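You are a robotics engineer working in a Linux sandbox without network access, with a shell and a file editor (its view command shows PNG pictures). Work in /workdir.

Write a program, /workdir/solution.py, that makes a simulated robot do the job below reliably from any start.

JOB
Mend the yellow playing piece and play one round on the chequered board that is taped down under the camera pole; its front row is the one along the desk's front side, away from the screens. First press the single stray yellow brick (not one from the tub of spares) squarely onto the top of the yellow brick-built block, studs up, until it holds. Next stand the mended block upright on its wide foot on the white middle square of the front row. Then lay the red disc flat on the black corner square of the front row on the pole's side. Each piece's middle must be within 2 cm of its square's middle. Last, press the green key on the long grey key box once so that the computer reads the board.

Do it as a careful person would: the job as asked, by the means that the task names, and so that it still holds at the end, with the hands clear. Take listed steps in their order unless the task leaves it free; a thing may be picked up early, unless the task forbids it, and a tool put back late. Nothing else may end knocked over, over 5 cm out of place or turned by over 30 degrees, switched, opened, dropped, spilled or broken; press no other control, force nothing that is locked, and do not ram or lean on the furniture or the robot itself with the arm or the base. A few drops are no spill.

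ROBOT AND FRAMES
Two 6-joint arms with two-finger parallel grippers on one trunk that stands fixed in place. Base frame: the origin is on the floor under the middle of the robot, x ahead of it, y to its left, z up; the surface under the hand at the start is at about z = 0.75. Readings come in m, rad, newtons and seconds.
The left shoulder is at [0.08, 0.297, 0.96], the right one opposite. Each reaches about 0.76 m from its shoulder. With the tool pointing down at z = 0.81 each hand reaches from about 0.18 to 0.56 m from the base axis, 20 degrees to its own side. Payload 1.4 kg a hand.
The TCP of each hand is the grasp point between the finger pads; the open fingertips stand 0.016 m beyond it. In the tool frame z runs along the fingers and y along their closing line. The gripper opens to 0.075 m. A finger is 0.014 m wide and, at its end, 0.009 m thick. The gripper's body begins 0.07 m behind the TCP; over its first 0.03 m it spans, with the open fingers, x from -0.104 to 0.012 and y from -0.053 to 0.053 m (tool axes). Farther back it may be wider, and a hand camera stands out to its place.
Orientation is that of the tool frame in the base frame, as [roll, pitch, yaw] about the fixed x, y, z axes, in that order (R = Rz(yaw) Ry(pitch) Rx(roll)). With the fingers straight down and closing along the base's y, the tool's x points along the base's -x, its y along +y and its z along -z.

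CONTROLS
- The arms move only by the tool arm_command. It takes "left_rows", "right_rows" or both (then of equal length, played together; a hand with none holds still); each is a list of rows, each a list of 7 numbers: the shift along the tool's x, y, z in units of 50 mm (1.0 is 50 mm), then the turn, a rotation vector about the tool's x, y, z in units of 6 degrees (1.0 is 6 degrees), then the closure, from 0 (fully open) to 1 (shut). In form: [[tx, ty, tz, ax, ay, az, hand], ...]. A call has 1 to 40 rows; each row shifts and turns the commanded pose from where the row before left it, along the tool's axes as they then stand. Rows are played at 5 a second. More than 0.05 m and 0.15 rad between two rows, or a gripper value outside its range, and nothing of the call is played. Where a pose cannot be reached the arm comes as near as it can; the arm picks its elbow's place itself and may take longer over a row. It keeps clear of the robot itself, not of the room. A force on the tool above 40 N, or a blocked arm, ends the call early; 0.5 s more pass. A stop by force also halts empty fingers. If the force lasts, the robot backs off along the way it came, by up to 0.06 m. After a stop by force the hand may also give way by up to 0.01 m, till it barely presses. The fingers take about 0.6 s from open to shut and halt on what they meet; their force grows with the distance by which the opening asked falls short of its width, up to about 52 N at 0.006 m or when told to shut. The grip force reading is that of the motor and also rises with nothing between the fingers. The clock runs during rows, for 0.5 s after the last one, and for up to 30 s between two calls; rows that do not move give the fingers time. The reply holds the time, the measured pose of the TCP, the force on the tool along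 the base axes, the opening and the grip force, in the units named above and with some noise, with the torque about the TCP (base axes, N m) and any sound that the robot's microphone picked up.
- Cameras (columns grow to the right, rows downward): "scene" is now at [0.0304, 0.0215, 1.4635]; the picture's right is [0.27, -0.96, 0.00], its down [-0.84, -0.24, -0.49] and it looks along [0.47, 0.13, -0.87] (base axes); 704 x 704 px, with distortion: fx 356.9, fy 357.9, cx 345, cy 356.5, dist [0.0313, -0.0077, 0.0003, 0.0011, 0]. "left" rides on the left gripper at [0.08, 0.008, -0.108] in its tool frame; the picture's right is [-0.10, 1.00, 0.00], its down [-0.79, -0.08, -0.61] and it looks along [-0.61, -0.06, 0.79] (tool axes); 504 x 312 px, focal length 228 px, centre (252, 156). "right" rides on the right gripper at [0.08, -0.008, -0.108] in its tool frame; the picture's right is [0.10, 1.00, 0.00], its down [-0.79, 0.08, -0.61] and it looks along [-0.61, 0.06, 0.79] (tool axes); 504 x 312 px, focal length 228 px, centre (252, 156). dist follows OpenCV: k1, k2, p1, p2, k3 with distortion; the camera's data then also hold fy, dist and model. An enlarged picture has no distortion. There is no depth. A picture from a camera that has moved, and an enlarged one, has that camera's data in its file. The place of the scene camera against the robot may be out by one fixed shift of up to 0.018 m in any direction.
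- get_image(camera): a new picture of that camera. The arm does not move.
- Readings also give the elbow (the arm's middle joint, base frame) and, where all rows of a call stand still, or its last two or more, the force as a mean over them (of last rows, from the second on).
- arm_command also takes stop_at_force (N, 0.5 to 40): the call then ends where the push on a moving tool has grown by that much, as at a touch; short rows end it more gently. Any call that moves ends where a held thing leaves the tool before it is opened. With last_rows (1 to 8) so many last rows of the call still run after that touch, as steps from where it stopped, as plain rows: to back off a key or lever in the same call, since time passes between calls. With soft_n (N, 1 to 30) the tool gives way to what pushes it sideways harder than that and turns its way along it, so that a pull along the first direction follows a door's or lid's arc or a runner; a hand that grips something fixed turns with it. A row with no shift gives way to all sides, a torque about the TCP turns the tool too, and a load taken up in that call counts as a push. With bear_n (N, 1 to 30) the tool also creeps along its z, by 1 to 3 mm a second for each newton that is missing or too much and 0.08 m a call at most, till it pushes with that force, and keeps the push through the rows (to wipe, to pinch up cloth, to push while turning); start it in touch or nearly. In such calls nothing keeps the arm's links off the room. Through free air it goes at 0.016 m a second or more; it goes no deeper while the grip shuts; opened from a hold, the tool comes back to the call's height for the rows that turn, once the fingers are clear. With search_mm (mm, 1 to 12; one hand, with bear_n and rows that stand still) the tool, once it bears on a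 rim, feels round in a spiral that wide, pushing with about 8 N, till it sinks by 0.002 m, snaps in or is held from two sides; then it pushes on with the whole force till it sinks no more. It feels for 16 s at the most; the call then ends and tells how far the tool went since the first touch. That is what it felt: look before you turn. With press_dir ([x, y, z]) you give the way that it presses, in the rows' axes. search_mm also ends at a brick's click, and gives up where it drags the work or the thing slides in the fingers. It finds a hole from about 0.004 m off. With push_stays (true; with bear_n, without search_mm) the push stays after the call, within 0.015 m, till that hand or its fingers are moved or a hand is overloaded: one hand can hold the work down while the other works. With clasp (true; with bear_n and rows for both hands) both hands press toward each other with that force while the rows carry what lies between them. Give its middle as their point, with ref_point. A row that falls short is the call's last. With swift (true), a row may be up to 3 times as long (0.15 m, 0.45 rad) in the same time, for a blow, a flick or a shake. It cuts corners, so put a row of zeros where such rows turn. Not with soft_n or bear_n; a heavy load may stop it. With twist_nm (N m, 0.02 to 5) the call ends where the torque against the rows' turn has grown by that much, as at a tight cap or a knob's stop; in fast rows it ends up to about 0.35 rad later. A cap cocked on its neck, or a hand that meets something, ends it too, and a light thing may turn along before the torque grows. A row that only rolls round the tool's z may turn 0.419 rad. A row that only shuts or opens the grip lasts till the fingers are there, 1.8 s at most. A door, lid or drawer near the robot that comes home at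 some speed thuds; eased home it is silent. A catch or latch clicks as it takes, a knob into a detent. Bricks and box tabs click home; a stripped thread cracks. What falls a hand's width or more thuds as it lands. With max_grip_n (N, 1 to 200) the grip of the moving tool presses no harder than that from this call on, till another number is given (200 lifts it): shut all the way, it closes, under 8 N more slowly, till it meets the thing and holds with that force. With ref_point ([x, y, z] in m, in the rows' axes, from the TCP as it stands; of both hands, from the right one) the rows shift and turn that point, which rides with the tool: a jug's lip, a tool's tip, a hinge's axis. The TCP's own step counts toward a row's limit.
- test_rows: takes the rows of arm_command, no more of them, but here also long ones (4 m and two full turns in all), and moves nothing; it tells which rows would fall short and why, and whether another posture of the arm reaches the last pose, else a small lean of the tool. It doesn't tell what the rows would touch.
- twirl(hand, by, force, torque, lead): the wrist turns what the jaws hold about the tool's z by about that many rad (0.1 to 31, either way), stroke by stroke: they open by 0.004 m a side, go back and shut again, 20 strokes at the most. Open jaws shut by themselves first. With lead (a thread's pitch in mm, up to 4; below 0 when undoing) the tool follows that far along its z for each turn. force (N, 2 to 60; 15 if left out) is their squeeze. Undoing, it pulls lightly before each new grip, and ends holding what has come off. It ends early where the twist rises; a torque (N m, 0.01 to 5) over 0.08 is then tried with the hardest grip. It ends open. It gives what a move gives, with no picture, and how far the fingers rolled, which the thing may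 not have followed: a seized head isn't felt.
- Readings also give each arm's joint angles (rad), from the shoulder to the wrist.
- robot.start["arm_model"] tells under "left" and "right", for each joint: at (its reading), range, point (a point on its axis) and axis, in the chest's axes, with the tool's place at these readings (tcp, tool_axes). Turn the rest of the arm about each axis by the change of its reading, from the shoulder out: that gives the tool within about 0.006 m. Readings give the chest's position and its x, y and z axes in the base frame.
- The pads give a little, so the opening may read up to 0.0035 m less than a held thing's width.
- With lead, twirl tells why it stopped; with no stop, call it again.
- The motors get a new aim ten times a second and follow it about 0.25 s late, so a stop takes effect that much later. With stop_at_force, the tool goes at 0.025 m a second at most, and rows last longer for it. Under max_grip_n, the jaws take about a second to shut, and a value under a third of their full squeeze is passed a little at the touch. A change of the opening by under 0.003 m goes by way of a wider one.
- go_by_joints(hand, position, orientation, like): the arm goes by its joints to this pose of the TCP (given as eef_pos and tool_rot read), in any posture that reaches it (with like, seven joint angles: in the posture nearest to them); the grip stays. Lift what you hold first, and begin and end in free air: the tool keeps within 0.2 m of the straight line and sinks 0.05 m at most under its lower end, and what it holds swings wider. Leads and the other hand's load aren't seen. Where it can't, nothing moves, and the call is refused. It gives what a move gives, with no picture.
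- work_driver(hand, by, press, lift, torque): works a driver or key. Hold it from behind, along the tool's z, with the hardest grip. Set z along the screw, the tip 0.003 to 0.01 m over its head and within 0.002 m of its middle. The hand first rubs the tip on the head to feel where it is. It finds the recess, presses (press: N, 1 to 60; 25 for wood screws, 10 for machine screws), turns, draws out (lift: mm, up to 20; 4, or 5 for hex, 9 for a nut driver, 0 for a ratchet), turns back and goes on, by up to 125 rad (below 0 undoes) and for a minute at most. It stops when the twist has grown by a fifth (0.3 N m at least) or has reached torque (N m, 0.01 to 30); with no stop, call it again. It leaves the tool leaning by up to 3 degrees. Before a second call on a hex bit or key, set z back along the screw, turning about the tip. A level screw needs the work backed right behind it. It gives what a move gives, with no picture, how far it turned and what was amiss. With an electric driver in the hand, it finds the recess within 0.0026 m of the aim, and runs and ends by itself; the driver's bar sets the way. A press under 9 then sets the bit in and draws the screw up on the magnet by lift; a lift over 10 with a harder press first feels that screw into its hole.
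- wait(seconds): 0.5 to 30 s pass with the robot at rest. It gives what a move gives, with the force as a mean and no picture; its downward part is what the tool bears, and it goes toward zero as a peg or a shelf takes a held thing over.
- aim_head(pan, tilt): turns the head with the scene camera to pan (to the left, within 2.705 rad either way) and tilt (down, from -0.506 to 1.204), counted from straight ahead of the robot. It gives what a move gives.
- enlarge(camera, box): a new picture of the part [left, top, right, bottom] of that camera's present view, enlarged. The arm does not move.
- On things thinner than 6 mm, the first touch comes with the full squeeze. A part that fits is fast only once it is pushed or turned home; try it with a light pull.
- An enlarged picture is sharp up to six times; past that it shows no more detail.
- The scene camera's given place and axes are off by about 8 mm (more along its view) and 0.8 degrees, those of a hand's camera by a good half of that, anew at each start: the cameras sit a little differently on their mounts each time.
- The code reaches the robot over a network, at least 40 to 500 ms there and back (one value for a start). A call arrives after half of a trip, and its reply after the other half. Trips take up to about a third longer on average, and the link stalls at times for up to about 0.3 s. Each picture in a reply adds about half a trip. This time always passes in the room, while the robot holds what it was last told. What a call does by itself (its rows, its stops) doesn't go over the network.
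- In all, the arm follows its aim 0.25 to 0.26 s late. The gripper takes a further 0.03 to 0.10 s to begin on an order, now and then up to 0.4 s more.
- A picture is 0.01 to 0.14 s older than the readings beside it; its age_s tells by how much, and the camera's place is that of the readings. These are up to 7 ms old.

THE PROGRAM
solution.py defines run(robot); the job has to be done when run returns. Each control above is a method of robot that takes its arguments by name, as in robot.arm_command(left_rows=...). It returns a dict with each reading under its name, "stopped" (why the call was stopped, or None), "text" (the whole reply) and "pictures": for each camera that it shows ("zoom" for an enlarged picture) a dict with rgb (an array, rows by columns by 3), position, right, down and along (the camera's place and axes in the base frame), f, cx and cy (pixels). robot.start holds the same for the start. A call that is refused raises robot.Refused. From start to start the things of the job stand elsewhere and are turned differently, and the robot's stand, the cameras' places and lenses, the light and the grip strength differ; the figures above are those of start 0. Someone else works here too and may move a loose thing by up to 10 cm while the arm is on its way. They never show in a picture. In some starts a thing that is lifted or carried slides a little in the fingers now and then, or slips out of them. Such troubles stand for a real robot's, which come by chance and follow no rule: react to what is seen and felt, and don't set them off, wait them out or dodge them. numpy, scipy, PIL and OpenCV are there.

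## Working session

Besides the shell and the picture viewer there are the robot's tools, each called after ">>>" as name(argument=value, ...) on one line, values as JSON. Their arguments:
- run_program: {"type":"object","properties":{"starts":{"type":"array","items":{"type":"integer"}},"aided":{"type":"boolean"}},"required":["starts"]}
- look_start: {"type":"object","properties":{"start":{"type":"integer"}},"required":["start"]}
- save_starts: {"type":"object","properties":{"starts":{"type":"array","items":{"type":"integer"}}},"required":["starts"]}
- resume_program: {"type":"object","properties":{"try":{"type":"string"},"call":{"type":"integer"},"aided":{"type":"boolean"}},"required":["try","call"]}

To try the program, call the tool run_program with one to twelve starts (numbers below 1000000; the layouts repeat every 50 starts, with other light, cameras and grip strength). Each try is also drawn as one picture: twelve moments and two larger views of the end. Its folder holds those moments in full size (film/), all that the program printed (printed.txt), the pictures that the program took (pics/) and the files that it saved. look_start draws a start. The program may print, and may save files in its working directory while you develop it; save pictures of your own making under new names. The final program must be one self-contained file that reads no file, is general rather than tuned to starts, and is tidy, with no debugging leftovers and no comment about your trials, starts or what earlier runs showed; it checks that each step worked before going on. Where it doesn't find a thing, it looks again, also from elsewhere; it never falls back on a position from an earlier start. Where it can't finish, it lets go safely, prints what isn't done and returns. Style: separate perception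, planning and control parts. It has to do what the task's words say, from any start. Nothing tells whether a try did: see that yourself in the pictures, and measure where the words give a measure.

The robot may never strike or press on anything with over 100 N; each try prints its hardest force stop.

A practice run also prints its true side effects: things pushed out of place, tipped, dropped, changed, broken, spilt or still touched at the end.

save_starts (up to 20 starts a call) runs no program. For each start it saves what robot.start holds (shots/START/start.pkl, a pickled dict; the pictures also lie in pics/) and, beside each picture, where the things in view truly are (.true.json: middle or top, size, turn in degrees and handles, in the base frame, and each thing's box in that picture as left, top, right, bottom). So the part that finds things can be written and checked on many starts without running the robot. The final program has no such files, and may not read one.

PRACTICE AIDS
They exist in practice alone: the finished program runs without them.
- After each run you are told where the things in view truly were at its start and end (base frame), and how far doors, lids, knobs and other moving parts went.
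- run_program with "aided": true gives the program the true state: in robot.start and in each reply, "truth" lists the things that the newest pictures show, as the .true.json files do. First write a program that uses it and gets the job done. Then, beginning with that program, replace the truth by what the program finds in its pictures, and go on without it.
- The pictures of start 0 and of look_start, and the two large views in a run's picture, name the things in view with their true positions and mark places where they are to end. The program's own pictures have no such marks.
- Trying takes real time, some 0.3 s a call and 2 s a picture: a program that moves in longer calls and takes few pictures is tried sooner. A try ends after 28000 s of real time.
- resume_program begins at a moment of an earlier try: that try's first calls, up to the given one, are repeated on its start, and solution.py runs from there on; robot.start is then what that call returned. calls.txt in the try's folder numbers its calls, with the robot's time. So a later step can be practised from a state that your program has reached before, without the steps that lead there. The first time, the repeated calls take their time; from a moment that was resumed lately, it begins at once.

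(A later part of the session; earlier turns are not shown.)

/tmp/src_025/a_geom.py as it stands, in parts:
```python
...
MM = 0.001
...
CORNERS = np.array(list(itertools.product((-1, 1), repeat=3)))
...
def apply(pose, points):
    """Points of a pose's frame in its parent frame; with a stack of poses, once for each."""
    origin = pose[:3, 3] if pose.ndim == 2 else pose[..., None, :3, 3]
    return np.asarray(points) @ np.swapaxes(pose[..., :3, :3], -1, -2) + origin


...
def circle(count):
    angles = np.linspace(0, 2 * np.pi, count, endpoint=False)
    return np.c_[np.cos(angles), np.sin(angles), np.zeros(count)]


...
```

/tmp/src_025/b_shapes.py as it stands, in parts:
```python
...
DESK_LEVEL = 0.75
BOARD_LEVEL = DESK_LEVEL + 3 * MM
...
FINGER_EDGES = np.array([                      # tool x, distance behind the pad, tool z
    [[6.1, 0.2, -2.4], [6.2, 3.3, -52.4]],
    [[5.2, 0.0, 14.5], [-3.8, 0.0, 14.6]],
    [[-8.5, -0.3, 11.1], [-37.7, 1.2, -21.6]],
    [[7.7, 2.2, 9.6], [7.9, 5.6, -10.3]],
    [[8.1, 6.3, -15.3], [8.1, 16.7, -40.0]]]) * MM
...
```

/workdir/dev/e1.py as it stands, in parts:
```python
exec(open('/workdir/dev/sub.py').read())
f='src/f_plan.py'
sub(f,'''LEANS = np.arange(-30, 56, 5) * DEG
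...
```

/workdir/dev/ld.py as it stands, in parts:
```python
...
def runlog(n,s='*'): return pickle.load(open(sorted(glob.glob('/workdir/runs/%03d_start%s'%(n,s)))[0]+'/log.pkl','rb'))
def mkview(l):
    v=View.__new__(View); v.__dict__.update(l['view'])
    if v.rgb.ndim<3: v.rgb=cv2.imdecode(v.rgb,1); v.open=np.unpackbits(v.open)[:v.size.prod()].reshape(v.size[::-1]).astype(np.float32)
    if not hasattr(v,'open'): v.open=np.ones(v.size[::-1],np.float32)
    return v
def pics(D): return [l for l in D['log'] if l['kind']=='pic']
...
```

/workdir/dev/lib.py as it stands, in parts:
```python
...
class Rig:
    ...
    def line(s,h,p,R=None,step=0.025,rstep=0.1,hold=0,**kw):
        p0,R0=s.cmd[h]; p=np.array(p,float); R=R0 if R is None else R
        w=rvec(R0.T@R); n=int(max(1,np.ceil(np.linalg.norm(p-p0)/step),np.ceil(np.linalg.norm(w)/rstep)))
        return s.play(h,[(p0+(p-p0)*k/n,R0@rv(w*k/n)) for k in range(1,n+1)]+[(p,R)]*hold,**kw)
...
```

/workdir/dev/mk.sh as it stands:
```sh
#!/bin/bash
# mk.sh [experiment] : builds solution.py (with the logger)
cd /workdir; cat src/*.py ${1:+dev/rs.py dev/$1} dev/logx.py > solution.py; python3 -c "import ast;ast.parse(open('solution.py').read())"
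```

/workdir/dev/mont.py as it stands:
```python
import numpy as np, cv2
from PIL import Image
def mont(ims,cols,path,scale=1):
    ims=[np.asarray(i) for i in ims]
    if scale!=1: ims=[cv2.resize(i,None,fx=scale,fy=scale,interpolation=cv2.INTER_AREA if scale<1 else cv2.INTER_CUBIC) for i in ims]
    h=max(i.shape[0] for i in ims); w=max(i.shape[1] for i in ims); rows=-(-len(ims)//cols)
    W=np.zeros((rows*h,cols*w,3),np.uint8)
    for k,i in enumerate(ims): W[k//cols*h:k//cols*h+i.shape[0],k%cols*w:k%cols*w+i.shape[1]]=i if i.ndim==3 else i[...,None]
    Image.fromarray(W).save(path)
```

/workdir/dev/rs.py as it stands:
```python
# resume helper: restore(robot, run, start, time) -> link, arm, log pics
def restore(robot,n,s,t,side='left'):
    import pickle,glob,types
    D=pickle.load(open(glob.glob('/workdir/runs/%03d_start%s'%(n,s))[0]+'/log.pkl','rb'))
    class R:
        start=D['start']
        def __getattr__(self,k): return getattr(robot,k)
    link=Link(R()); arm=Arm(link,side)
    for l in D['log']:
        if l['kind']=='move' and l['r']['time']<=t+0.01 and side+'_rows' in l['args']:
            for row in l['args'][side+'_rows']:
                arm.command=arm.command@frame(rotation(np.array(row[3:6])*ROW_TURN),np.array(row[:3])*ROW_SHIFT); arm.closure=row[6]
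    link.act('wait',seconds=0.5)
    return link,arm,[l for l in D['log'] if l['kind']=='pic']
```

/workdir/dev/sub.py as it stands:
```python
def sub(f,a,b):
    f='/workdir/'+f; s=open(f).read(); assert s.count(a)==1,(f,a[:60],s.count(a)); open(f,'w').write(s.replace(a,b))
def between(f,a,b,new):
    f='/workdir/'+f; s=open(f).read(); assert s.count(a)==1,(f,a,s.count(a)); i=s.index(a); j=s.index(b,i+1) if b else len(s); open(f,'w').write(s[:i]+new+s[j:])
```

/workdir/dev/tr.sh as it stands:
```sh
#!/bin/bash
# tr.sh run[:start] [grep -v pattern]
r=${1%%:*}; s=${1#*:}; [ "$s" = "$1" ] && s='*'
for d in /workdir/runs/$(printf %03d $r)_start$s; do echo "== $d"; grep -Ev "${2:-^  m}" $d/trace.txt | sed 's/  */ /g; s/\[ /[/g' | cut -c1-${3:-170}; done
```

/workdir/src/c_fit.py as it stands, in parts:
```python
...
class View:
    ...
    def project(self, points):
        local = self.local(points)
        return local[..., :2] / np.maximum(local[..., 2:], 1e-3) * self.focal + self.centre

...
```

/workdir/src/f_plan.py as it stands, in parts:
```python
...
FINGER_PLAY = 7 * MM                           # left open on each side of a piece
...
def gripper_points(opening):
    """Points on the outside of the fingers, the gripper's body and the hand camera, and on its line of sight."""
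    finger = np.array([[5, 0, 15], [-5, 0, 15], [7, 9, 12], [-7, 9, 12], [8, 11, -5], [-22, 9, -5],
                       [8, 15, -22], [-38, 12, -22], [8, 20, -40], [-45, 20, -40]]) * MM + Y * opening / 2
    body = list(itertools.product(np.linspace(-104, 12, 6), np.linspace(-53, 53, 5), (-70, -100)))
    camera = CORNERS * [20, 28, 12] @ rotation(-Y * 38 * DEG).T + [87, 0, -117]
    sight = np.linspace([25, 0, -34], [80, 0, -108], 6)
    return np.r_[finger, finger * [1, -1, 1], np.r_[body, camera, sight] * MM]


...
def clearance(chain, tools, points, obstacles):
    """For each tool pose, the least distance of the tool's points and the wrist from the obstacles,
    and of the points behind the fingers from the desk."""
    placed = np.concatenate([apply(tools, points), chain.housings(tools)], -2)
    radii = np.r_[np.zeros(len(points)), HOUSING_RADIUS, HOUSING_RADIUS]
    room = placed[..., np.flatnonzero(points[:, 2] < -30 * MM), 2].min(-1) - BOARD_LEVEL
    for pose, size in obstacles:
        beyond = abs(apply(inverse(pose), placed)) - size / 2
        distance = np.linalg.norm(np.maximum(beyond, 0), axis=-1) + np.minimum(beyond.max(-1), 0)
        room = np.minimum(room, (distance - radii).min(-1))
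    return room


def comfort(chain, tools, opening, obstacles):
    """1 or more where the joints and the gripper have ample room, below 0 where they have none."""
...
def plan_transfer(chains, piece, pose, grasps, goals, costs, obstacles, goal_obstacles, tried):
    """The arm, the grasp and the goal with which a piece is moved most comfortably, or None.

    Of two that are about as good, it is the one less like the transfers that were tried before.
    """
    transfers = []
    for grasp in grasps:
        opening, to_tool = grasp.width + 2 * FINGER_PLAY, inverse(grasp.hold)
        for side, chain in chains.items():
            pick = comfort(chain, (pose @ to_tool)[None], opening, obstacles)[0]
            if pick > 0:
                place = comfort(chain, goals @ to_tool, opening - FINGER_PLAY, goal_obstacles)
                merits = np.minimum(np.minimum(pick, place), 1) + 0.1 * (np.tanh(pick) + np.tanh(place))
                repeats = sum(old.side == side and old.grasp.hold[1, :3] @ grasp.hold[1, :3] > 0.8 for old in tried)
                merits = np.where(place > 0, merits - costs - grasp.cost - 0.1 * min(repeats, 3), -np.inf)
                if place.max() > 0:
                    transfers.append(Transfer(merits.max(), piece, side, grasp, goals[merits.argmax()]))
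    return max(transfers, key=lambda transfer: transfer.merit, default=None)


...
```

>>> run_program(starts=[11])

```text
start 11: the program crashed; ended at 154 s after 93 calls; force stops 0; side effects: none; picture: runs/028_start11/film.png
truly, at the start (base frame, m): middle brick middle [0.448, 0.105, 0.774], turned -102.0 degrees; block middle [0.44, 0.107, 0.755], turned -102.0 degrees; front centre square top [0.666, -0.012, 0.753], turned -135.0 degrees; disc middle [0.316, 0.076, 0.753], turned 5.0 degrees; front right square top [0.625, -0.053, 0.753], turned -135.0 degrees; read key middle [0.463, -0.243, 0.782], slid to -0.0 (shut 0.0, open 0.002); hint key middle [0.439, -0.267, 0.781], slid to -0.0 (shut 0.0, open 0.002); lower brick middle [0.448, 0.105, 0.764], turned -102.0 degrees; new key middle [0.415, -0.291, 0.781], slid to -0.0 (shut 0.0, open 0.002); foot brick middle [0.455, 0.104, 0.755], turned -102.0 degrees; save key middle [0.391, -0.315, 0.781], slid to -0.0 (shut 0.0, open 0.002); key box middle [0.407, -0.293, 0.765], turned -135.0 degrees; level dial middle [0.359, -0.344, 0.788], turned to 0.0 degrees (shut 0.0, open 70.0); top brick middle [0.566, 0.184, 0.755], turned -135.0 degrees; camera lead middle [0.589, -0.343, 1.079]; piece tray middle [0.276, -0.467, 0.761], turned -135.0 degrees
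truly, at the end (base frame, m): middle brick middle [0.448, 0.105, 0.774], turned -102.0 degrees; block middle [0.44, 0.107, 0.755], turned -102.0 degrees; front centre square top [0.666, -0.012, 0.753], turned -135.0 degrees; disc middle [0.316, 0.076, 0.753], turned 5.0 degrees; front right square top [0.625, -0.053, 0.753], turned -135.0 degrees; read key middle [0.463, -0.243, 0.782], slid to -0.0 (shut 0.0, open 0.002); lower brick middle [0.448, 0.105, 0.764], turned -102.0 degrees; foot brick middle [0.455, 0.104, 0.755], turned -102.0 degrees; level dial middle [0.359, -0.344, 0.788], turned to 0.0 degrees (shut 0.0, open 70.0); piece tray middle [0.276, -0.467, 0.761], turned -135.0 degrees; save key middle [0.391, -0.315, 0.781], slid to -0.0 (shut 0.0, open 0.002); new key middle [0.415, -0.291, 0.781], slid to -0.0 (shut 0.0, open 0.002); key box middle [0.407, -0.293, 0.765], turned -135.0 degrees; hint key middle [0.439, -0.267, 0.781], slid to -0.0 (shut 0.0, open 0.002); spare brick middle [0.439, -0.526, 0.759], turned -45.0 degrees; spare brick middle [0.455, -0.51, 0.759], turned -40.0 degrees
truly, parts that move: read key slides from 0 (shut) to 2 (open) mm: -0 at the start, -0 to -0 on the way, -0 at the end; hint key slides from 0 (shut) to 2 (open) mm: -0 at the start, -0 to -0 on the way, -0 at the end; new key slides from 0 (shut) to 2 (open) mm: -0 at the start, -0 to -0 on the way, -0 at the end; save key slides from 0 (shut) to 2 (open) mm: -0 at the start, -0 to -0 on the way, -0 at the end; level dial turns from 0 (shut) to 70 (open) degrees: 0 at the start, 0 to 0 on the way, 0 at the end
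Traceback (most recent call last):
  File "solution.py", line 1825, in run
    try: _run(robot)
         ~~~~^^^^^^^
  File "solution.py", line 1752, in run
    arm.travel(shift(Z*0.02)@g,[ROBOT_FOOT],opening=0.048)
    ~~~~~~~~~~^^^^^^^^^^^^^^^^^^^^^^^^^^^^^^^^^^^^^^^^^^^^
  File "solution.py", line 1309, in travel
    self.move(*plan_route(self.chain, self.command, goal, points, obstacles), step=35 * MM, **options)
    ~~~~~~~~~^^^^^^^^^^^^^^^^^^^^^^^^^^^^^^^^^^^^^^^^^^^^^^^^^^^^^^^^^^^^^^^^^^^^^^^^^^^^^^^^^^^^^^^^^
  File "solution.py", line 1304, in move
    self.follow(poses[1:] + poses[-1:] * 2, **options)
    ~~~~~~~~~~~^^^^^^^^^^^^^^^^^^^^^^^^^^^^^^^^^^^^^^^
  File "solution.py", line 1297, in follow
    raise Setback(reply["stopped"] or f"the {self.side} arm cannot go there")
<run_path>.Setback: the left arm cannot go there
```

```bash
cd /workdir; grep -E 'TOUCH|reach' runs/028_start11/trace.txt;  dev/tr.sh 28 zzz 200 | tail -32 | head -18; python3 - <<'E'
exec(open('/workdir/dev/ld.py').read())
l=pics(runlog(28))[0]; v=mkview(l); im=v.rgb[...,::-1].copy(); T=l['tool']
im=np.clip(im.astype(float)**0.7*5,0,255).astype(np.uint8)
for x in range(-110,31,10):
  for z in range(-100,21,10):
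    u=v.project(apply(T,np.array([x,0,z])*MM)); cv2.circle(im,tuple(np.round(u).astype(int)),3 if (x,z)==(0,0) else 1,(0,255,255) if x%50 or z%50 else (0,0,255),-1)
for a,b in FINGER_EDGES:
    u=v.project(apply(T,[a,b])); cv2.line(im,*[tuple(np.round(q).astype(int)) for q in u],(255,0,255),1)
cv2.imwrite('/workdir/dev/m1.png',cv2.resize(im,None,fx=1.3,fy=1.3))
E
```

```text
TOUCH 0 0.0 770.5
TOUCH -15 -15.5 769.0
TOUCH -25 -25.6 769.3
TOUCH -30 -30.1 770.7
TOUCH -35 -35.2 772.2
TOUCH -40 -39.9 778.7
 m80 l sink<touch_down t136 [298.4 -18.9 772.2] F2.0 op47.5 
TOUCH -35 -35.2 772.2
 m82 l rise<run t139 [299.1 -16.9 802. ] F-1.8 op47.6 
 m83 l travel<run t141 [302.8 -22.7 822.1] F0.5 op47.6 
 m84 l run_in<run t142 [299.4 -18.1 790. ] F2.4 op47.6 
 m85 l run_in<run t145 [299.2 -20.2 783. ] F0.8 op47.6 
 m86 l sink<touch_down t146 [299.5 -20.7 782. ] F1.4 op47.6 
 m87 l sink<touch_down t147 [299.4 -20.4 780.8] F1.6 op47.6 
 m88 l sink<touch_down t148 [299.1 -20.5 778.6] F2.4 op47.6 
 m89 l sink<touch_down t149 [299.1 -20.5 778.5] F2.5 op47.6 
 m90 l sink<touch_down t151 [299.1 -20.5 778.7] F2.3 op47.6 
TOUCH -40 -39.9 778.7
 m92 l rise<run t153 [301.5 -23.6 806. ] F-2.3 op47.6 
 m93 l travel<run t154 [301.6 -19.5 808.5] F-1.8 op47.6 (row 5: joint 4 at its end (1 is at the shoulder); short by 0.004 m and 0.035 rad)
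Traceback (most recent call last):
 File "solution.py", line 1825, in run
 try: _run(robot)
 ~~~~^^^^^^^
```

View /workdir/dev/m1.png

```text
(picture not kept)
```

```bash
cd /workdir; cat dev/sub.py; cat dev/t5.py; python3 dev/t5.py > /tmp/t5_old.txt 2>&1; tail -45 /tmp/t5_old.txt | cut -c1-200
```

```text
def sub(f,a,b):
    f='/workdir/'+f; s=open(f).read(); assert s.count(a)==1,(f,a[:60],s.count(a)); open(f,'w').write(s.replace(a,b))
def between(f,a,b,new):
    f='/workdir/'+f; s=open(f).read(); assert s.count(a)==1,(f,a,s.count(a)); i=s.index(a); j=s.index(b,i+1) if b else len(s); open(f,'w').write(s[:i]+new+s[j:])
exec(open('/workdir/dev/ld.py').read())
def scene(i):
    T=layout(i); c=lambda n:np.array(T[n].get('centre',T[n].get('top')),float); yaw=lambda n:turn(Z*T[n]['yaw']*DEG)
    at=lambda n,z:shift([*c(n)[:2],z])
    board=at('front centre square',BOARD_LEVEL)@yaw('front centre square')@turn(Z*np.pi/2)@shift(X*SQUARE[0])
    keys=at('read key',KEY_BOX_LEVEL)@yaw('front centre square') if 'read key' in T else board@shift([-0.039,-0.307,0.027])@turn(-Z*np.pi/2)
    return board,keys,{BRICK:at('top brick',.75)@yaw('top brick'),BLOCK:at('middle brick',.75)@yaw('middle brick'),DISC:at('disc',.75)}
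def lay(i):
    S=start(i); L=Layout({s:Chain(S,s) for s in('left','right')}); L.board,L.keys,L.pieces=scene(i); L.pole=np.array([0,-0.145,0]); return L
def show(L,t):
    if t is None: return 'NONE'
    tool=L.pieces[t.piece]@inverse(t.grasp.hold)
    return '%s %s%.2f w%.0f l%.0f'%(t.piece.name[:2],t.side[0],t.merit,t.grasp.width*1e3,np.degrees(np.arcsin(tool[2,0]))*-1)
def one(i):
    L=lay(i); o='%2d'%i; t0=time.process_time()
    for piece in (BRICK,MENDED,DISC):
        o+=' |'
        for k in range(3):
            t,final=L.next_transfer(piece)
            if not final: d=L.to_goal(piece); o+=' (%s)'%(d and '%.2f'%d.merit)
            o+=' '+show(L,t)+('' if final else ' >')
            if t is None: break
            L.tried[t.piece].append(t); L=L.after(t)
            if final: break
        if piece is BRICK: L.pieces[MENDED]=L.pieces.pop(BLOCK); L.pieces.pop(BRICK)
    return o+' t%.0f'%(time.process_time()-t0)
if __name__=='__main__':
    from multiprocessing import Pool
    with Pool(2) as p: print('\n'.join(p.map(one,[int(a) for a in sys.argv[1:]] or range(40),1)))
 0 | br l1.19 w16 l0 | me l1.19 w16 l0 | di l1.18 w49 l0 t3
 1 | br l1.19 w16 l0 | me l1.19 w16 l0 | (0.72) di l1.03 w49 l-30 > di l1.18 w49 l0 t15
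 2 | (None) bl l0.54 w32 l-30 > br l1.19 w32 l0 | me l1.11 w16 l20 | di l1.08 w49 l25 t9
 3 | br l1.18 w16 l0 | me l1.16 w16 l-5 | di l1.06 w49 l30 t2
 4 | br l1.19 w16 l0 | me l1.08 w16 l25 | di l1.03 w49 l40 t3
 5 | br l1.14 w16 l-5 | me l1.07 w32 l30 | di l1.03 w49 l40 t3
 6 | br l1.18 w16 l0 | me l1.06 w32 l35 | di r1.03 w49 l40 t3
 7 | br l1.18 w16 l0 | me l1.17 w16 l0 | (0.44) di l1.03 w49 l-30 > di l1.14 w49 l-10 t14
 8 | br l1.18 w16 l0 | me l1.09 w32 l25 | di r1.07 w49 l30 t4
 9 | br l1.18 w16 l0 | me l1.09 w16 l25 | di r1.07 w49 l30 t3
10 | br l1.15 w32 l-10 | me l1.06 w16 l30 | di r1.07 w49 l30 t2
11 | br l1.10 w32 l20 | me r0.51 w16 l50 | di r1.00 w49 l40 t5
12 | br l1.19 w16 l0 | me l1.15 w32 l-5 | di r1.11 w49 l20 t4
13 | br l1.15 w16 l-10 | me r1.01 w16 l45 | (0.71) di r1.00 w49 l-30 > di r1.07 w49 l30 t13
14 | br l1.18 w16 l0 | me l1.11 w32 l20 | di l1.09 w49 l25 t3
15 | br l1.18 w16 l0 | me l1.11 w16 l20 | di r1.05 w49 l35 t3
16 | br l1.16 w32 l-5 | me l1.13 w32 l-10 | di l1.09 w49 l20 t4
17 | br l1.15 w16 l-10 | me l1.05 w32 l35 | di l1.08 w49 l25 t4
18 | br l1.19 w32 l0 | me l1.08 w16 l30 | di l0.98 w49 l40 t2
19 | br l1.16 w16 l0 | me l1.02 w16 l20 | (0.46) di r0.94 w49 l-30 > di r1.07 w49 l30 t11
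20 | br l1.16 w16 l5 | me l1.15 w32 l-5 | di r1.10 w49 l20 t3
21 | br l1.19 w16 l0 | me l1.08 w16 l30 | di l0.99 w49 l40 t3
22 | br l1.17 w32 l0 | me r1.00 w32 l45 | di l1.09 w49 l25 t4
23 | br l1.19 w16 l0 | me l1.03 w16 l40 | di l0.70 w49 l40 t15
24 | br l1.10 w32 l20 | me l0.37 w32 l50 | di r1.00 w49 l40 t5
25 | br l1.19 w32 l0 | me l1.07 w32 l30 | di l1.03 w49 l40 t2
26 | br l1.16 w16 l5 | me l1.09 w32 l25 | di l1.05 w49 l35 t3
27 | br l0.87 w32 l-10 | me l1.15 w16 l-5 | di l1.18 w49 l0 t3
28 | br l1.18 w16 l0 | me l1.11 w32 l20 | di l1.08 w49 l25 t3
29 | br l1.20 w32 l0 | me l1.16 w32 l-5 | di l1.10 w49 l20 t5
30 | br l1.16 w32 l-5 | me r1.02 w32 l45 | di l1.08 w49 l25 t4
31 | br l1.19 w16 l0 | me l1.09 w32 l25 | di l1.05 w49 l35 t3
32 | br l1.10 w32 l20 | me r0.52 w32 l50 | di r1.01 w49 l40 t5
33 | br l1.17 w16 l0 | me l1.15 w16 l-5 | di l1.11 w49 l20 t3
34 | (None) bl l-0.15 w32 l-30 > br l1.19 w16 l0 | me l1.16 w32 l-5 | di l1.11 w49 l20 t10
35 | br l1.16 w16 l5 | me l1.11 w32 l20 | di l1.07 w49 l25 t3
36 | br l1.19 w16 l0 | me l1.19 w32 l0 | di l1.10 w49 l20 t3
37 | br l1.18 w16 l0 | me l1.07 w32 l30 | di l1.03 w49 l40 t4
38 | br l1.15 w32 l-10 | me l1.04 w16 l40 | di r1.03 w49 l40 t2
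39 | br l1.19 w16 l0 | me l1.08 w16 l30 | di l0.99 w49 l40 t3
```

```bash
cd /workdir; python3 - <<'E'
exec(open('dev/sub.py').read())
between('src/f_plan.py','    finger = np.array([[5, 0, 15]','    camera = CORNERS','''    edges = [((5, 0, 15), (8, 0, -50)), ((7, 9, 12), (8, 24, -50)),
             ((-5, 0, 15), (-96, 0, -48)), ((-7, 9, 12), (-96, 20, -48))]
    finger = np.concatenate([np.linspace(*edge, 8) for edge in edges]) * MM + Y * opening / 2
    body = list(itertools.product(np.linspace(-104, 12, 6), np.linspace(-53, 53, 5), (-65, -100)))
''')
sub('src/f_plan.py','points[:, 2] < -30 * MM), 2].min(-1) - BOARD_LEVEL','points[:, 2] < -45 * MM), 2].min(-1) - DESK_LEVEL')
sub('src/f_plan.py','place = comfort(chain, goals @ to_tool, opening - FINGER_PLAY, goal_obstacles)','place = comfort(chain, goals @ to_tool, opening - 4 * MM, goal_obstacles)')
E
python3 dev/t5.py > /tmp/t5_new.txt 2>&1; cat /tmp/t5_new.txt | cut -c1-200
```

```text
 0 | br l1.19 w16 l0 | me l1.19 w16 l0 | di l1.11 w49 l20 t4
 1 | br l1.19 w16 l0 | me l1.19 w16 l0 | (0.61) di l0.61 w49 l-30 > di l1.11 w49 l20 t19
 2 | (None) bl l0.54 w32 l-30 > br l1.19 w32 l0 | me l1.11 w16 l20 | di l1.08 w49 l25 t12
 3 | br l1.18 w16 l0 | me l1.16 w16 l-5 | di l1.03 w49 l40 t3
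 4 | br l1.19 w16 l0 | me l1.08 w16 l25 | di l1.03 w49 l40 t4
 5 | br l1.14 w16 l-5 | me l1.07 w32 l30 | di r0.95 w49 l45 t3
 6 | br l1.07 w16 l25 | me l1.06 w32 l35 | di r1.04 w49 l40 t3
 7 | br l1.12 w16 l15 | me l1.17 w16 l0 | (-0.09) di r0.61 w49 l-30 > di l1.14 w49 l-10 t18
 8 | br l1.18 w16 l0 | me l1.09 w32 l25 | di r1.04 w49 l40 t4
 9 | br l1.18 w16 l0 | me l1.09 w16 l25 | di r1.06 w49 l30 t2
10 | br l1.15 w32 l-10 | me l1.06 w16 l35 | di r1.07 w49 l30 t3
11 | br l1.10 w32 l20 | me r0.52 w16 l50 | di r1.01 w49 l40 t6
12 | br l1.19 w16 l0 | me l1.15 w32 l-5 | di r1.10 w49 l20 t6
13 | br l1.15 w32 l-10 | me r1.00 w16 l50 | (0.43) di r0.58 w49 l-30 > di l1.07 w49 l30 t14
14 | br l1.17 w16 l0 | me l1.11 w32 l20 | di l1.05 w49 l25 t5
15 | br l1.14 w16 l10 | me l1.11 w16 l20 | di r1.05 w49 l35 t4
16 | br l1.16 w32 l-5 | me l1.13 w32 l-10 | di l1.09 w49 l20 t5
17 | br l1.15 w16 l-10 | me l1.04 w32 l40 | di l1.04 w49 l25 t4
18 | br l1.19 w32 l0 | me l1.08 w16 l30 | di r0.95 w49 l45 t3
19 | br l1.16 w16 l0 | me l1.02 w16 l20 | (0.28) di r0.58 w49 l-30 > di r1.07 w49 l30 t13
20 | br l1.16 w16 l5 | me l1.15 w32 l-5 | di r1.10 w49 l20 t4
21 | br l1.19 w16 l0 | me l1.08 w16 l30 | di r0.95 w49 l45 t3
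22 | br l1.17 w32 l0 | me r1.00 w32 l45 | di r1.06 w49 l35 t6
23 | br l1.19 w16 l0 | me l1.03 w16 l40 | di l0.70 w49 l40 t22
24 | br l1.10 w32 l20 | me l0.38 w32 l50 | di r1.01 w49 l40 t6
25 | br l1.19 w32 l0 | me l1.07 w32 l30 | di r0.95 w49 l45 t3
26 | br l1.16 w16 l5 | me l1.09 w32 l25 | di l0.82 w49 l45 t3
27 | br l0.87 w32 l-10 | me l1.15 w16 l-5 | di l1.11 w49 l20 t4
28 | br l1.18 w16 l0 | me l1.11 w32 l20 | di l1.04 w49 l25 t4
29 | br l1.20 w32 l0 | me l1.16 w32 l-5 | di l1.10 w49 l20 t6
30 | br l1.16 w32 l-5 | me r1.02 w32 l45 | di r1.05 w49 l35 t5
31 | br l1.19 w16 l0 | me l1.09 w32 l25 | di l0.82 w49 l45 t4
32 | br l1.10 w32 l20 | me r0.52 w32 l50 | di r1.01 w49 l40 t6
33 | br l1.17 w32 l-5 | me l1.15 w16 l-5 | di l1.11 w49 l20 t4
34 | (None) bl l-0.15 w32 l-30 > br l1.19 w16 l0 | me l1.16 w32 l-5 | di l1.11 w49 l20 t11
35 | br l1.16 w16 l5 | me l1.11 w32 l20 | di l1.03 w49 l25 t3
36 | br l1.19 w16 l0 | me l1.19 w32 l0 | di l1.10 w49 l20 t4
37 | br l1.18 w16 l0 | me l1.07 w32 l30 | di r0.95 w49 l45 t4
38 | br l1.15 w32 l-10 | me l1.03 w16 l40 | di r1.03 w49 l40 t2
39 | br l1.19 w16 l0 | me l1.08 w16 l30 | di r0.95 w49 l45 t3
```

```bash
cd /workdir; cat dev/seat.sh; dev/seat.sh runs/027_start34 runs/027_start52 runs/027_start18 | cut -c1-150 | head -70
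```

```text
#!/bin/bash
for d in $@; do echo "== $d $(grep -m1 'plan_transfer' $d/trace.txt | cut -c15-50)"; grep -E "^gauge_seat|LOADED|PRINT S" $d/trace.txt | sed 's/  */ /g; s/\[ /[/g; s/gauge_seat//' | awk '/LOADED/{printf "\n   %s ->",$0; l=1; next} /PRINT/{print "\n" $0; next} {printf "%s",$0; if(l){print "";l=0}}'; done
== runs/027_start34 None
 [-0.2 1.3 1.2 0. -1.4 -0.7] [-0.2 1.3 1.3 1. -1.1 -0.1] [0.6 1.4 1.3 -0. 3.8 -0.3]
PRINT Setback: the brick does not sit on the studs
 [-0.5 -0.7 1.2 -2.4 1.4 -0.4] [-0.3 -0.3 1.3 -0.8 2.2 -1.6]
   LOADED w32 F15.1/1.7 corr [0.3 0.4 0. 0. 0. 0.8] SNAP -> [0.1 0.3 1.2 1.2 0.8 -0.5]
== runs/027_start52 brick left m0.22 w32 hold [ 0.  24.2
 [-0. -0.5 1.2 0.7 1.8 -0.8]
   LOADED w32 F14.0/0.8 corr [0. 0.2 0. 0. 0. 0.3] SNAP -> [0.2 0.7 1.3 2.6 1.5 0. ]
== runs/027_start18 brick left m1.19 w32 hold [-0.  0. 9
 [-0.6 -0.8 1.2 -2.1 1.5 -1. ] [0.1 -0.1 1.2 2.2 -1.2 2.9] [0. -0.1 1.2 1.2 -1.8 1.9] [-0.1 0.1 1.2 1.7 -0.7 0.9]
   LOADED w32 F14.8/1.2 corr [0.2 0.4 0. 0. 0. -1.6] SNAP -> [0.4 0.4 1.2 1.6 -0.6 0.9]
```

```bash
cd /workdir; dev/tr.sh 27:34 zzz 170 | sed -n '/plan_transfer brick/,/PRINT Setback/p' | grep -v 'gauge_hold \[' | tail -75 | cut -c1-120; grep -E 'plan_transfer|^find_pieces|PRINT' runs/027_start52/trace.txt | sed 's/  */ /g' | cut -c1-200
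```

```text
 m240 l sink<touch_down t400 [528.3 167. 789.7] F2.0 op15.3 
 m241 l sink<touch_down t402 [528.1 167. 789.6] F0.9 op15.3 
 m242 l set_opening<let_go t403 [528.2 167.3 789.5] F1.3 op24.7 
 m243 l rise<release t406 [523.4 167.8 844.3] F-2.7 op24.7 
 m244 l travel<park t410 [262.1 380.1 968.8] F1.4 op24.7 
 p95 find_pieces BRICK NONE ['0.56', '0.60', '0.47', '0.65']
 p95 find_pieces BLOCK NONE ['0.53', '0.50', '0.47', '0.44']
 p95 find_pieces e156 o0.83 up1.0 MENDED 0.62 [552.1 165. 746.2 -0. -0. -13.8]
 p96 find_pieces DISC NONE []
 p97 find_pieces DISC NONE []
 p98 find_pieces e80 o0.93 up1.0 DISC 0.90 [349.5 -28.6 756.7 -0. -0. -0. ]
find_pieces mended block [547.2 163.4 753. -0. 0. -13.8]; disc [352.4 -28.9 750. -0. 0. -0. ]
plan_transfer disc left m1.09 w49 hold [-0. 24.2 47.8] goal [547.4 96.6 753. 0. 0. -14.7]
 m252 l travel<sight t425 [345.2 -23.7 825.6] F0.9 op63.4 
 p100 sight_piece e80 o0.95 up1.0 DISC 0.89 [334.6 -26.2 753.8 -0.8 -0.4 -0.1]
 m255 l sight<pick_up t427 [327.8 -21.2 823.3] F-1.2 op63.4 
 m256 l run_in<straddle t428 [332.5 -26.3 796.1] F2.0 op63.4 
 m257 l run_in<straddle t431 [330.3 -20.6 778.8] F1.1 op63.4 
 m258 l run_in<straddle t433 [331.9 -23.3 783.4] F2.4 op63.4 
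 p101 track_piece e82 o0.93 up1.0 DISC 0.87 [333.6 -26.9 752.9 -0.7 -0.7 -5.8]
 m260 l run_in<straddle t436 [329.6 -22.8 781.3] F2.1 op63.4 
 p102 track_piece e79 o0.95 up1.0 DISC 0.86 [333.6 -26.4 753. -0.6 -0.6 -11.4]
 m262 l sink<straddle t438 [329.9 -23.7 769.2] F3.2 op63.4 
 p103 track_piece e77 o0.95 up1.0 DISC 0.84 [333.8 -27.4 752.3 -0.9 -0.6 -11.7]
 m264 l sink<straddle t440 [330.1 -23.5 769.2] F2.9 op63.4 
 m265 l set_opening<pick_up t442 [330.7 -23.6 769. ] F2.8 op48.3 
 m266 l rise<pick_up t444 [327.7 -22.6 802.8] F-3.2 op48.3 
 p104 gauge_hold edges DISC 0.75 [330.7 -26.4 785.8 -0.4 -0.4 11.9]
 m268 l travel<carry_over t449 [543.8 98.1 808. ] F0.6 op48.3 
 p105 gauge_hold edges DISC 0.80 [546.2 93.8 791.1 0.3 0.1 -38.9]
 p106 place board BOARD 0.91 [590.8 159.9 753.2 0. 0.3 -1. ]
 m271 l place<work_on t452 [523.1 104.6 784. ] F-2.1 op48.3 
 p107 place board BOARD 0.89 [590.6 159.5 754.3 0.1 0.3 -1.2]
 m273 l place<work_on t454 [523.3 103.8 785.8] F-2.0 op48.3 
 p108 gauge_hold edges DISC 0.77 [525. 99.7 768.7 0.2 1.5 10.5]
 m275 l run_in<set_down t456 [527.6 103.1 786.3] F-0.0 op48.3 
 m276 l run_in<set_down t458 [533.5 103.8 788.7] F1.1 op48.3 
 m277 l run_in<set_down t461 [528.6 104.8 776.9] F1.2 op48.3 
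 m278 l sink<touch_down t462 [527.5 104.4 772.5] F1.6 op48.3 
 m279 l sink<touch_down t463 [527.6 104.3 771.3] F2.0 op48.3 
 m280 l sink<touch_down t465 [529.1 103.4 771.3] F1.9 op48.3 
 m281 l sink<touch_down t466 [529.1 103.4 771.3] F1.2 op48.3 
 m282 l set_opening<let_go t468 [527.5 102.9 771.9] F0.9 op57.0 
 m283 l rise<release t470 [522.5 103.8 826.4] F-2.8 op57.0 
 m284 l rise<recover t473 [519.2 102.9 886.1] F-1.9 op57.0 
 m285 l travel<park t478 [260. 376.2 968.7] F1.6 op57.0 
 p110 find_pieces BRICK NONE ['0.55', '0.47', '0.60', '0.65']
 p110 find_pieces BLOCK NONE ['0.53', '0.50', '0.47', '0.44']
 p110 find_pieces e157 o0.83 up1.0 MENDED 0.62 [552. 164.9 746.4 -0. -0. 166.1]
 p111 find_pieces DISC NONE []
 p112 find_pieces DISC NONE []
 p113 find_pieces e74 o0.90 up1.0 DISC 0.87 [539.1 94.8 763.6 -0. -0. -0.2]
find_pieces mended block [547.2 163.4 753. 0. 0. 166.1]; disc [546.7 96.2 753. 0. 0. -0.2]
 p115 find_green_key edges KEYS 0.51 [765.6 -354.9 785.7 2.8 -11.4 93.8]
 p116 find_green_key edges KEYS 0.86 [569.6 -148.6 777.3 -1.2 2.5 -90.7]
 m298 r travel<press_key t496 [563.9 -149.7 861.7] F-0.9 op0.0 
 p118 sight_keys edges KEYS 0.84 [551.1 -141.1 783.2 -0.1 1.9 -88.8]
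 m301 r run_in<press_key t499 [549. -143.9 827.5] F-1.8 op0.0 
 m302 r run_in<press_key t501 [552.7 -141.7 846.8] F1.6 op0.0 
 m303 r run_in<press_key t504 [548.5 -143. 836.1] F1.9 op0.0 
 p120 sight_keys edges KEYS 0.82 [549.8 -140.1 783.3 -0.1 2.3 -88.7]
 m306 r run_in<press_key t507 [547.1 -142. 814.6] F2.1 op0.0 
 p122 sight_keys edges KEYS 0.81 [549.5 -139.5 782.2 -0.6 1.6 -89. ]
 m309 r sink<tap t510 [546.7 -141.5 804. ] F3.1 op0.0 click 
 m310 r press<press t512 [546.1 -141.7 802. ] F6.4 op0.0 
 m311 r rise<press_key t516 [544.3 -143.3 876.3] F-2.2 op0.0 
 m312 r travel<park t520 [262.6 -379.9 969.5] F1.5 op0.0 
 p124 find_pieces BRICK NONE ['0.55', '0.60', '0.47', '0.65']
 p124 find_pieces BLOCK NONE ['0.53', '0.50', '0.48', '0.45']
 p124 find_pieces e158 o0.83 up1.0 MENDED 0.62 [551.8 164.9 746.6 -0. -0. -13.8]
 p125 find_pieces DISC NONE []
 p126 find_pieces e74 o0.88 up1.0 DISC 0.87 [539.1 94.8 763.7 -0. -0. -0.2]
find_pieces mended block [547.1 163.4 753. 0. 0. -13.8]; disc [546.7 96.2 753. -0. 0. -0.2]
PRINT All steps are done.
cpu 89
find_pieces brick [330.2 161.8 750. 0. 0. 90.2]; disc [ 348. -151.3 750. 0. 0. 0. ]
find_pieces block [203.2 57.7 750. 0. 0. 105.7]
plan_transfer brick left m0.22 w32 hold [ 0. 24.2 90. ] goal [203.2 57.7 778.8 0. 0. -74.3]
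plan_transfer block left m0.91 w32 hold [ 0. -28.6 90. ] goal [313.6 45.1 750. 0. 0. 135.7]
plan_transfer brick left m1.17 w16 hold [ 0. 0. -180.] goal [ 313.6 95.1 750. -0. 0. -149.8]
plan_transfer brick left m1.19 w32 hold [ 0. -0. 90.] goal [313.6 45.1 778.8 0. 0. -44.3]
plan_transfer brick left m0.25 w32 hold [ -0. 24.2 -90. ] goal [203.2 57.7 778.8 0. 0. 105.7]
find_pieces block [319.4 20.7 750. -0. -0. 130.9]; brick [330.2 161.8 750. -0. 0. 90.2]; disc [ 348. -151.3 750. -0. 0. 0.1]
plan_transfer brick left m1.19 w32 hold [ 0. 0. 90.] goal [319.4 20.7 778.8 -0. -0. 130.9]
find_pieces mended block [316.8 25.2 750. -0. -0. 127.6]; disc [ 347.9 -151.3 750. -0. 0. 0.1]
plan_transfer mended block left m1.11 w16 hold [ 0. 19.6 180. ] goal [539.6 98.1 753. 0. 0. 150. ]
find_pieces mended block [537.8 99.2 753. 0. 0. 150.1]; disc [ 347.9 -151.3 750. -0. 0. 0.1]
plan_transfer disc left m1.06 w49 hold [-0. 28.6 63.4] goal [539.6 34.1 753. 0. 0. 0. ]
find_pieces mended block [537.8 99.2 753. 0. 0. 150.1]; disc [539.9 34.7 753. -0. 0. -0.1]
find_pieces mended block [537.8 99.2 753. -0. 0. 150.1]; disc [539.9 34.7 753. 0. 0. -0.2]
PRINT All steps are done.
```

```bash
cd /workdir; dev/tr.sh 27:34 zzz 170 | sed -n '1,/PRINT Setback/p' | grep -v 'gauge_hold' | tail -72 | cut -c1-110
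```

```text
 p21 find_pieces MENDED NONE ['0.57', '0.40', '0.60', '0.47']
 p22 find_pieces e143 o0.92 up1.0 BRICK 0.77 [340. 225.2 743.7 0. -0. 90.3]
 p22 find_pieces BLOCK NONE ['0.40', '0.31', '0.51', '0.31']
 p22 find_pieces MENDED NONE ['0.32', '0.37', '0.33', '0.29']
 p23 find_pieces DISC NONE []
 p24 find_pieces DISC NONE []
 p25 find_pieces e80 o0.93 up1.0 DISC 0.90 [349.9 -28.6 755.9 -0. -0. -0.1]
find_pieces block [340.4 101.1 750. 0. 0. 144.5]; brick [337.4 223.2 750. -0. 0. 90.3]; disc [352.5 -28.9 750.
plan_transfer brick left m1.19 w16 hold [0. 0. 180.] goal [340.4 101.1 778.8 0. 0. 144.5]
 m70 l travel<sight t127 [338.7 223.3 831. ] F2.1 op29.5 
 p27 sight_piece e112 o0.92 up1.0 BRICK 0.71 [319.5 228.8 748.4 -1. 0.5 88.7]
 m73 l sight<pick_up t129 [319.1 230. 824.1] F-1.3 op29.5 
 m74 l run_in<straddle t131 [320.6 228.6 790.7] F1.8 op29.5 
 m75 l run_in<straddle t134 [320.2 228.3 781.7] F2.4 op29.5 
 p28 track_piece e114 o0.88 up1.0 BRICK 0.73 [320.2 230.5 751.5 2. 2. 88.3]
 m77 l sink<straddle t136 [320.5 227.8 771.9] F2.2 op29.5 
 p29 track_piece e105 o0.88 up1.0 BRICK 0.71 [320.7 229.9 751. 1.6 2.3 88.3]
 m79 l sink<straddle t138 [320.4 227.8 771.5] F2.1 op29.5 
 m80 l set_opening<pick_up t139 [319.8 228.1 771. ] F2.3 op14.3 
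 m81 l rise<pick_up t141 [315. 229.2 806.5] F-2.4 op14.3 
 m83 l travel<carry_over t148 [347.4 95.7 826.8] F0.6 op14.3 
 p33 sight_piece e222 o0.94 up1.0 BLOCK 0.66 [324. 105.5 750.9 -0.7 -0.6 142.7]
 m87 l run_in<approach t151 [325. 104.4 813.8] F-0.9 op14.3 
 m88 l run_in<approach t154 [325.7 105.5 819.1] F1.4 op14.3 
 m89 l run_in<approach t156 [325.1 105.5 814.1] F1.8 op14.3 
 p35 track_piece e273 o0.91 up1.0 BLOCK 0.73 [324. 105.1 750.6 -0.6 -0.6 143.2]
 m92 l run_in<seat_brick t160 [324.8 105.7 805.1] F1.6 op14.3 
 p36 track_piece e239 o0.91 up1.0 BLOCK 0.70 [323.6 104.6 750.7 -2. 0.3 142.8]
 m94 l sink<seat_brick t162 [324.4 106. 800.8] F4.0 op14.3 
 p37 gauge_seat edges BRICK 0.62 [324. 105.2 778.4 -1.9 0.9 142.3]
 p37 gauge_seat e248 o0.90 up1.0 BLOCK 0.71 [323.9 105.8 750.2 -2.7 -0.3 143. ]
gauge_seat [-0.2 1.3 1.2 0. -1.4 -0.7]
 m96 l rise<seat_brick t165 [320. 109. 808.3] F-3.2 op14.3 
 p39 track_piece e261 o0.91 up1.0 BLOCK 0.73 [320.8 107.7 750.9 -1.3 1.1 142.7]
 m99 l run_in<seat_brick t169 [322.1 109.2 804.8] F1.9 op14.3 
 m100 l run_in<seat_brick t171 [323.6 108.8 806.4] F1.6 op14.3 
 p40 track_piece e268 o0.90 up1.0 BLOCK 0.73 [320.8 108.3 750.3 0.1 0.6 142.8]
 m102 l sink<seat_brick t174 [324.1 108.8 800. ] F4.7 op14.3 
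 p41 gauge_seat edges BRICK 0.64 [323.4 107.4 777.3 -3. 2. 141.7]
 p41 gauge_seat e240 o0.90 up1.0 BLOCK 0.71 [322.6 108.3 749.8 -2.9 0.6 141.8]
gauge_seat [-0.2 1.3 1.3 1. -1.1 -0.1]
 m104 l rise<seat_brick t177 [320.4 109.8 808. ] F-2.3 op14.3 
 p43 track_piece e244 o0.92 up1.0 BLOCK 0.71 [318.7 110.6 750.8 -0.5 -0.6 141.5]
 m107 l run_in<seat_brick t181 [319.2 112.2 803.7] F1.8 op14.3 
 m108 l run_in<seat_brick t183 [319.3 111.3 803.3] F1.6 op14.3 
 p44 track_piece e260 o0.91 up1.0 BLOCK 0.72 [318.5 111.6 750.3 -1.2 1.5 141.8]
 m110 l run_in<seat_brick t186 [322.2 112.4 804.8] F1.6 op14.3 
 m111 l run_in<seat_brick t189 [321.4 112.6 804. ] F1.5 op14.3 
 p45 track_piece e261 o0.92 up1.0 BLOCK 0.72 [318.4 111.7 750.4 -1.1 -0.3 142.2]
 m113 l run_in<seat_brick t192 [320.2 112.8 805.4] F1.5 op14.3 
 p46 track_piece e226 o0.90 up1.0 BLOCK 0.69 [318.4 111.4 750.3 -2.2 0.5 141.7]
 m115 l sink<seat_brick t194 [319.5 112.4 800.3] F4.9 op14.3 
 p47 gauge_seat edges BRICK 0.63 [319.5 110.9 777.4 -4.1 -1.3 141.8]
 p47 gauge_seat e247 o0.91 up1.0 BLOCK 0.70 [318.8 112. 749.9 -1.8 1.7 142. ]
gauge_seat [0.6 1.4 1.3 -0. 3.8 -0.3]
 m117 l rise<seat_brick t197 [316.5 113.4 807.9] F-2.5 op14.3 
 p49 track_piece e251 o0.91 up1.0 BLOCK 0.71 [315.2 114.9 750.6 -0.6 -0.7 141.9]
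 m120 l run_in<seat_brick t201 [316.8 115.9 803.9] F2.0 op14.3 
 p50 track_piece e244 o0.91 up1.0 BLOCK 0.71 [315. 114.9 750.6 -1.9 0.2 141.5]
 m122 l run_in<seat_brick t204 [317. 117.9 802.8] F1.5 op14.3 
 m123 l run_in<seat_brick t206 [318. 117.5 803.8] F1.9 op14.3 
 p51 track_piece e267 o0.91 up1.0 BLOCK 0.73 [314.9 115. 750.3 -0.1 0.8 141.9]
 m125 l run_in<seat_brick t210 [317.9 115. 805.3] F1.9 op14.3 
 m126 l run_in<seat_brick t212 [317.7 115.7 802.9] F1.2 op14.3 
 p52 track_piece e263 o0.91 up1.0 BLOCK 0.73 [316.4 115.9 750.3 -1.7 0.3 140.6]
 m128 l run_in<seat_brick t215 [319. 118. 805.4] F2.0 op14.3 
 p53 track_piece e265 o0.92 up1.0 BLOCK 0.73 [317.1 116.9 750.3 -2.6 0.9 140.5]
 m130 l run_in<seat_brick t218 [320.7 120.7 803.8] F2.4 op14.3 
 m131 l run_in<seat_brick t220 [319.5 120.8 802.2] F1.7 op14.3 
 m132 l run_in<seat_brick t222 [320.9 119.6 805.7] F2.1 op14.3 
 p54 track_piece e241 o0.90 up1.0 BLOCK 0.70 [316.5 115.9 750.6 -1.2 -0.3 140.7]
PRINT Setback: the brick does not sit on the studs
```

```bash
cd /workdir; dev/mk.sh
```

```text
(no output)
```

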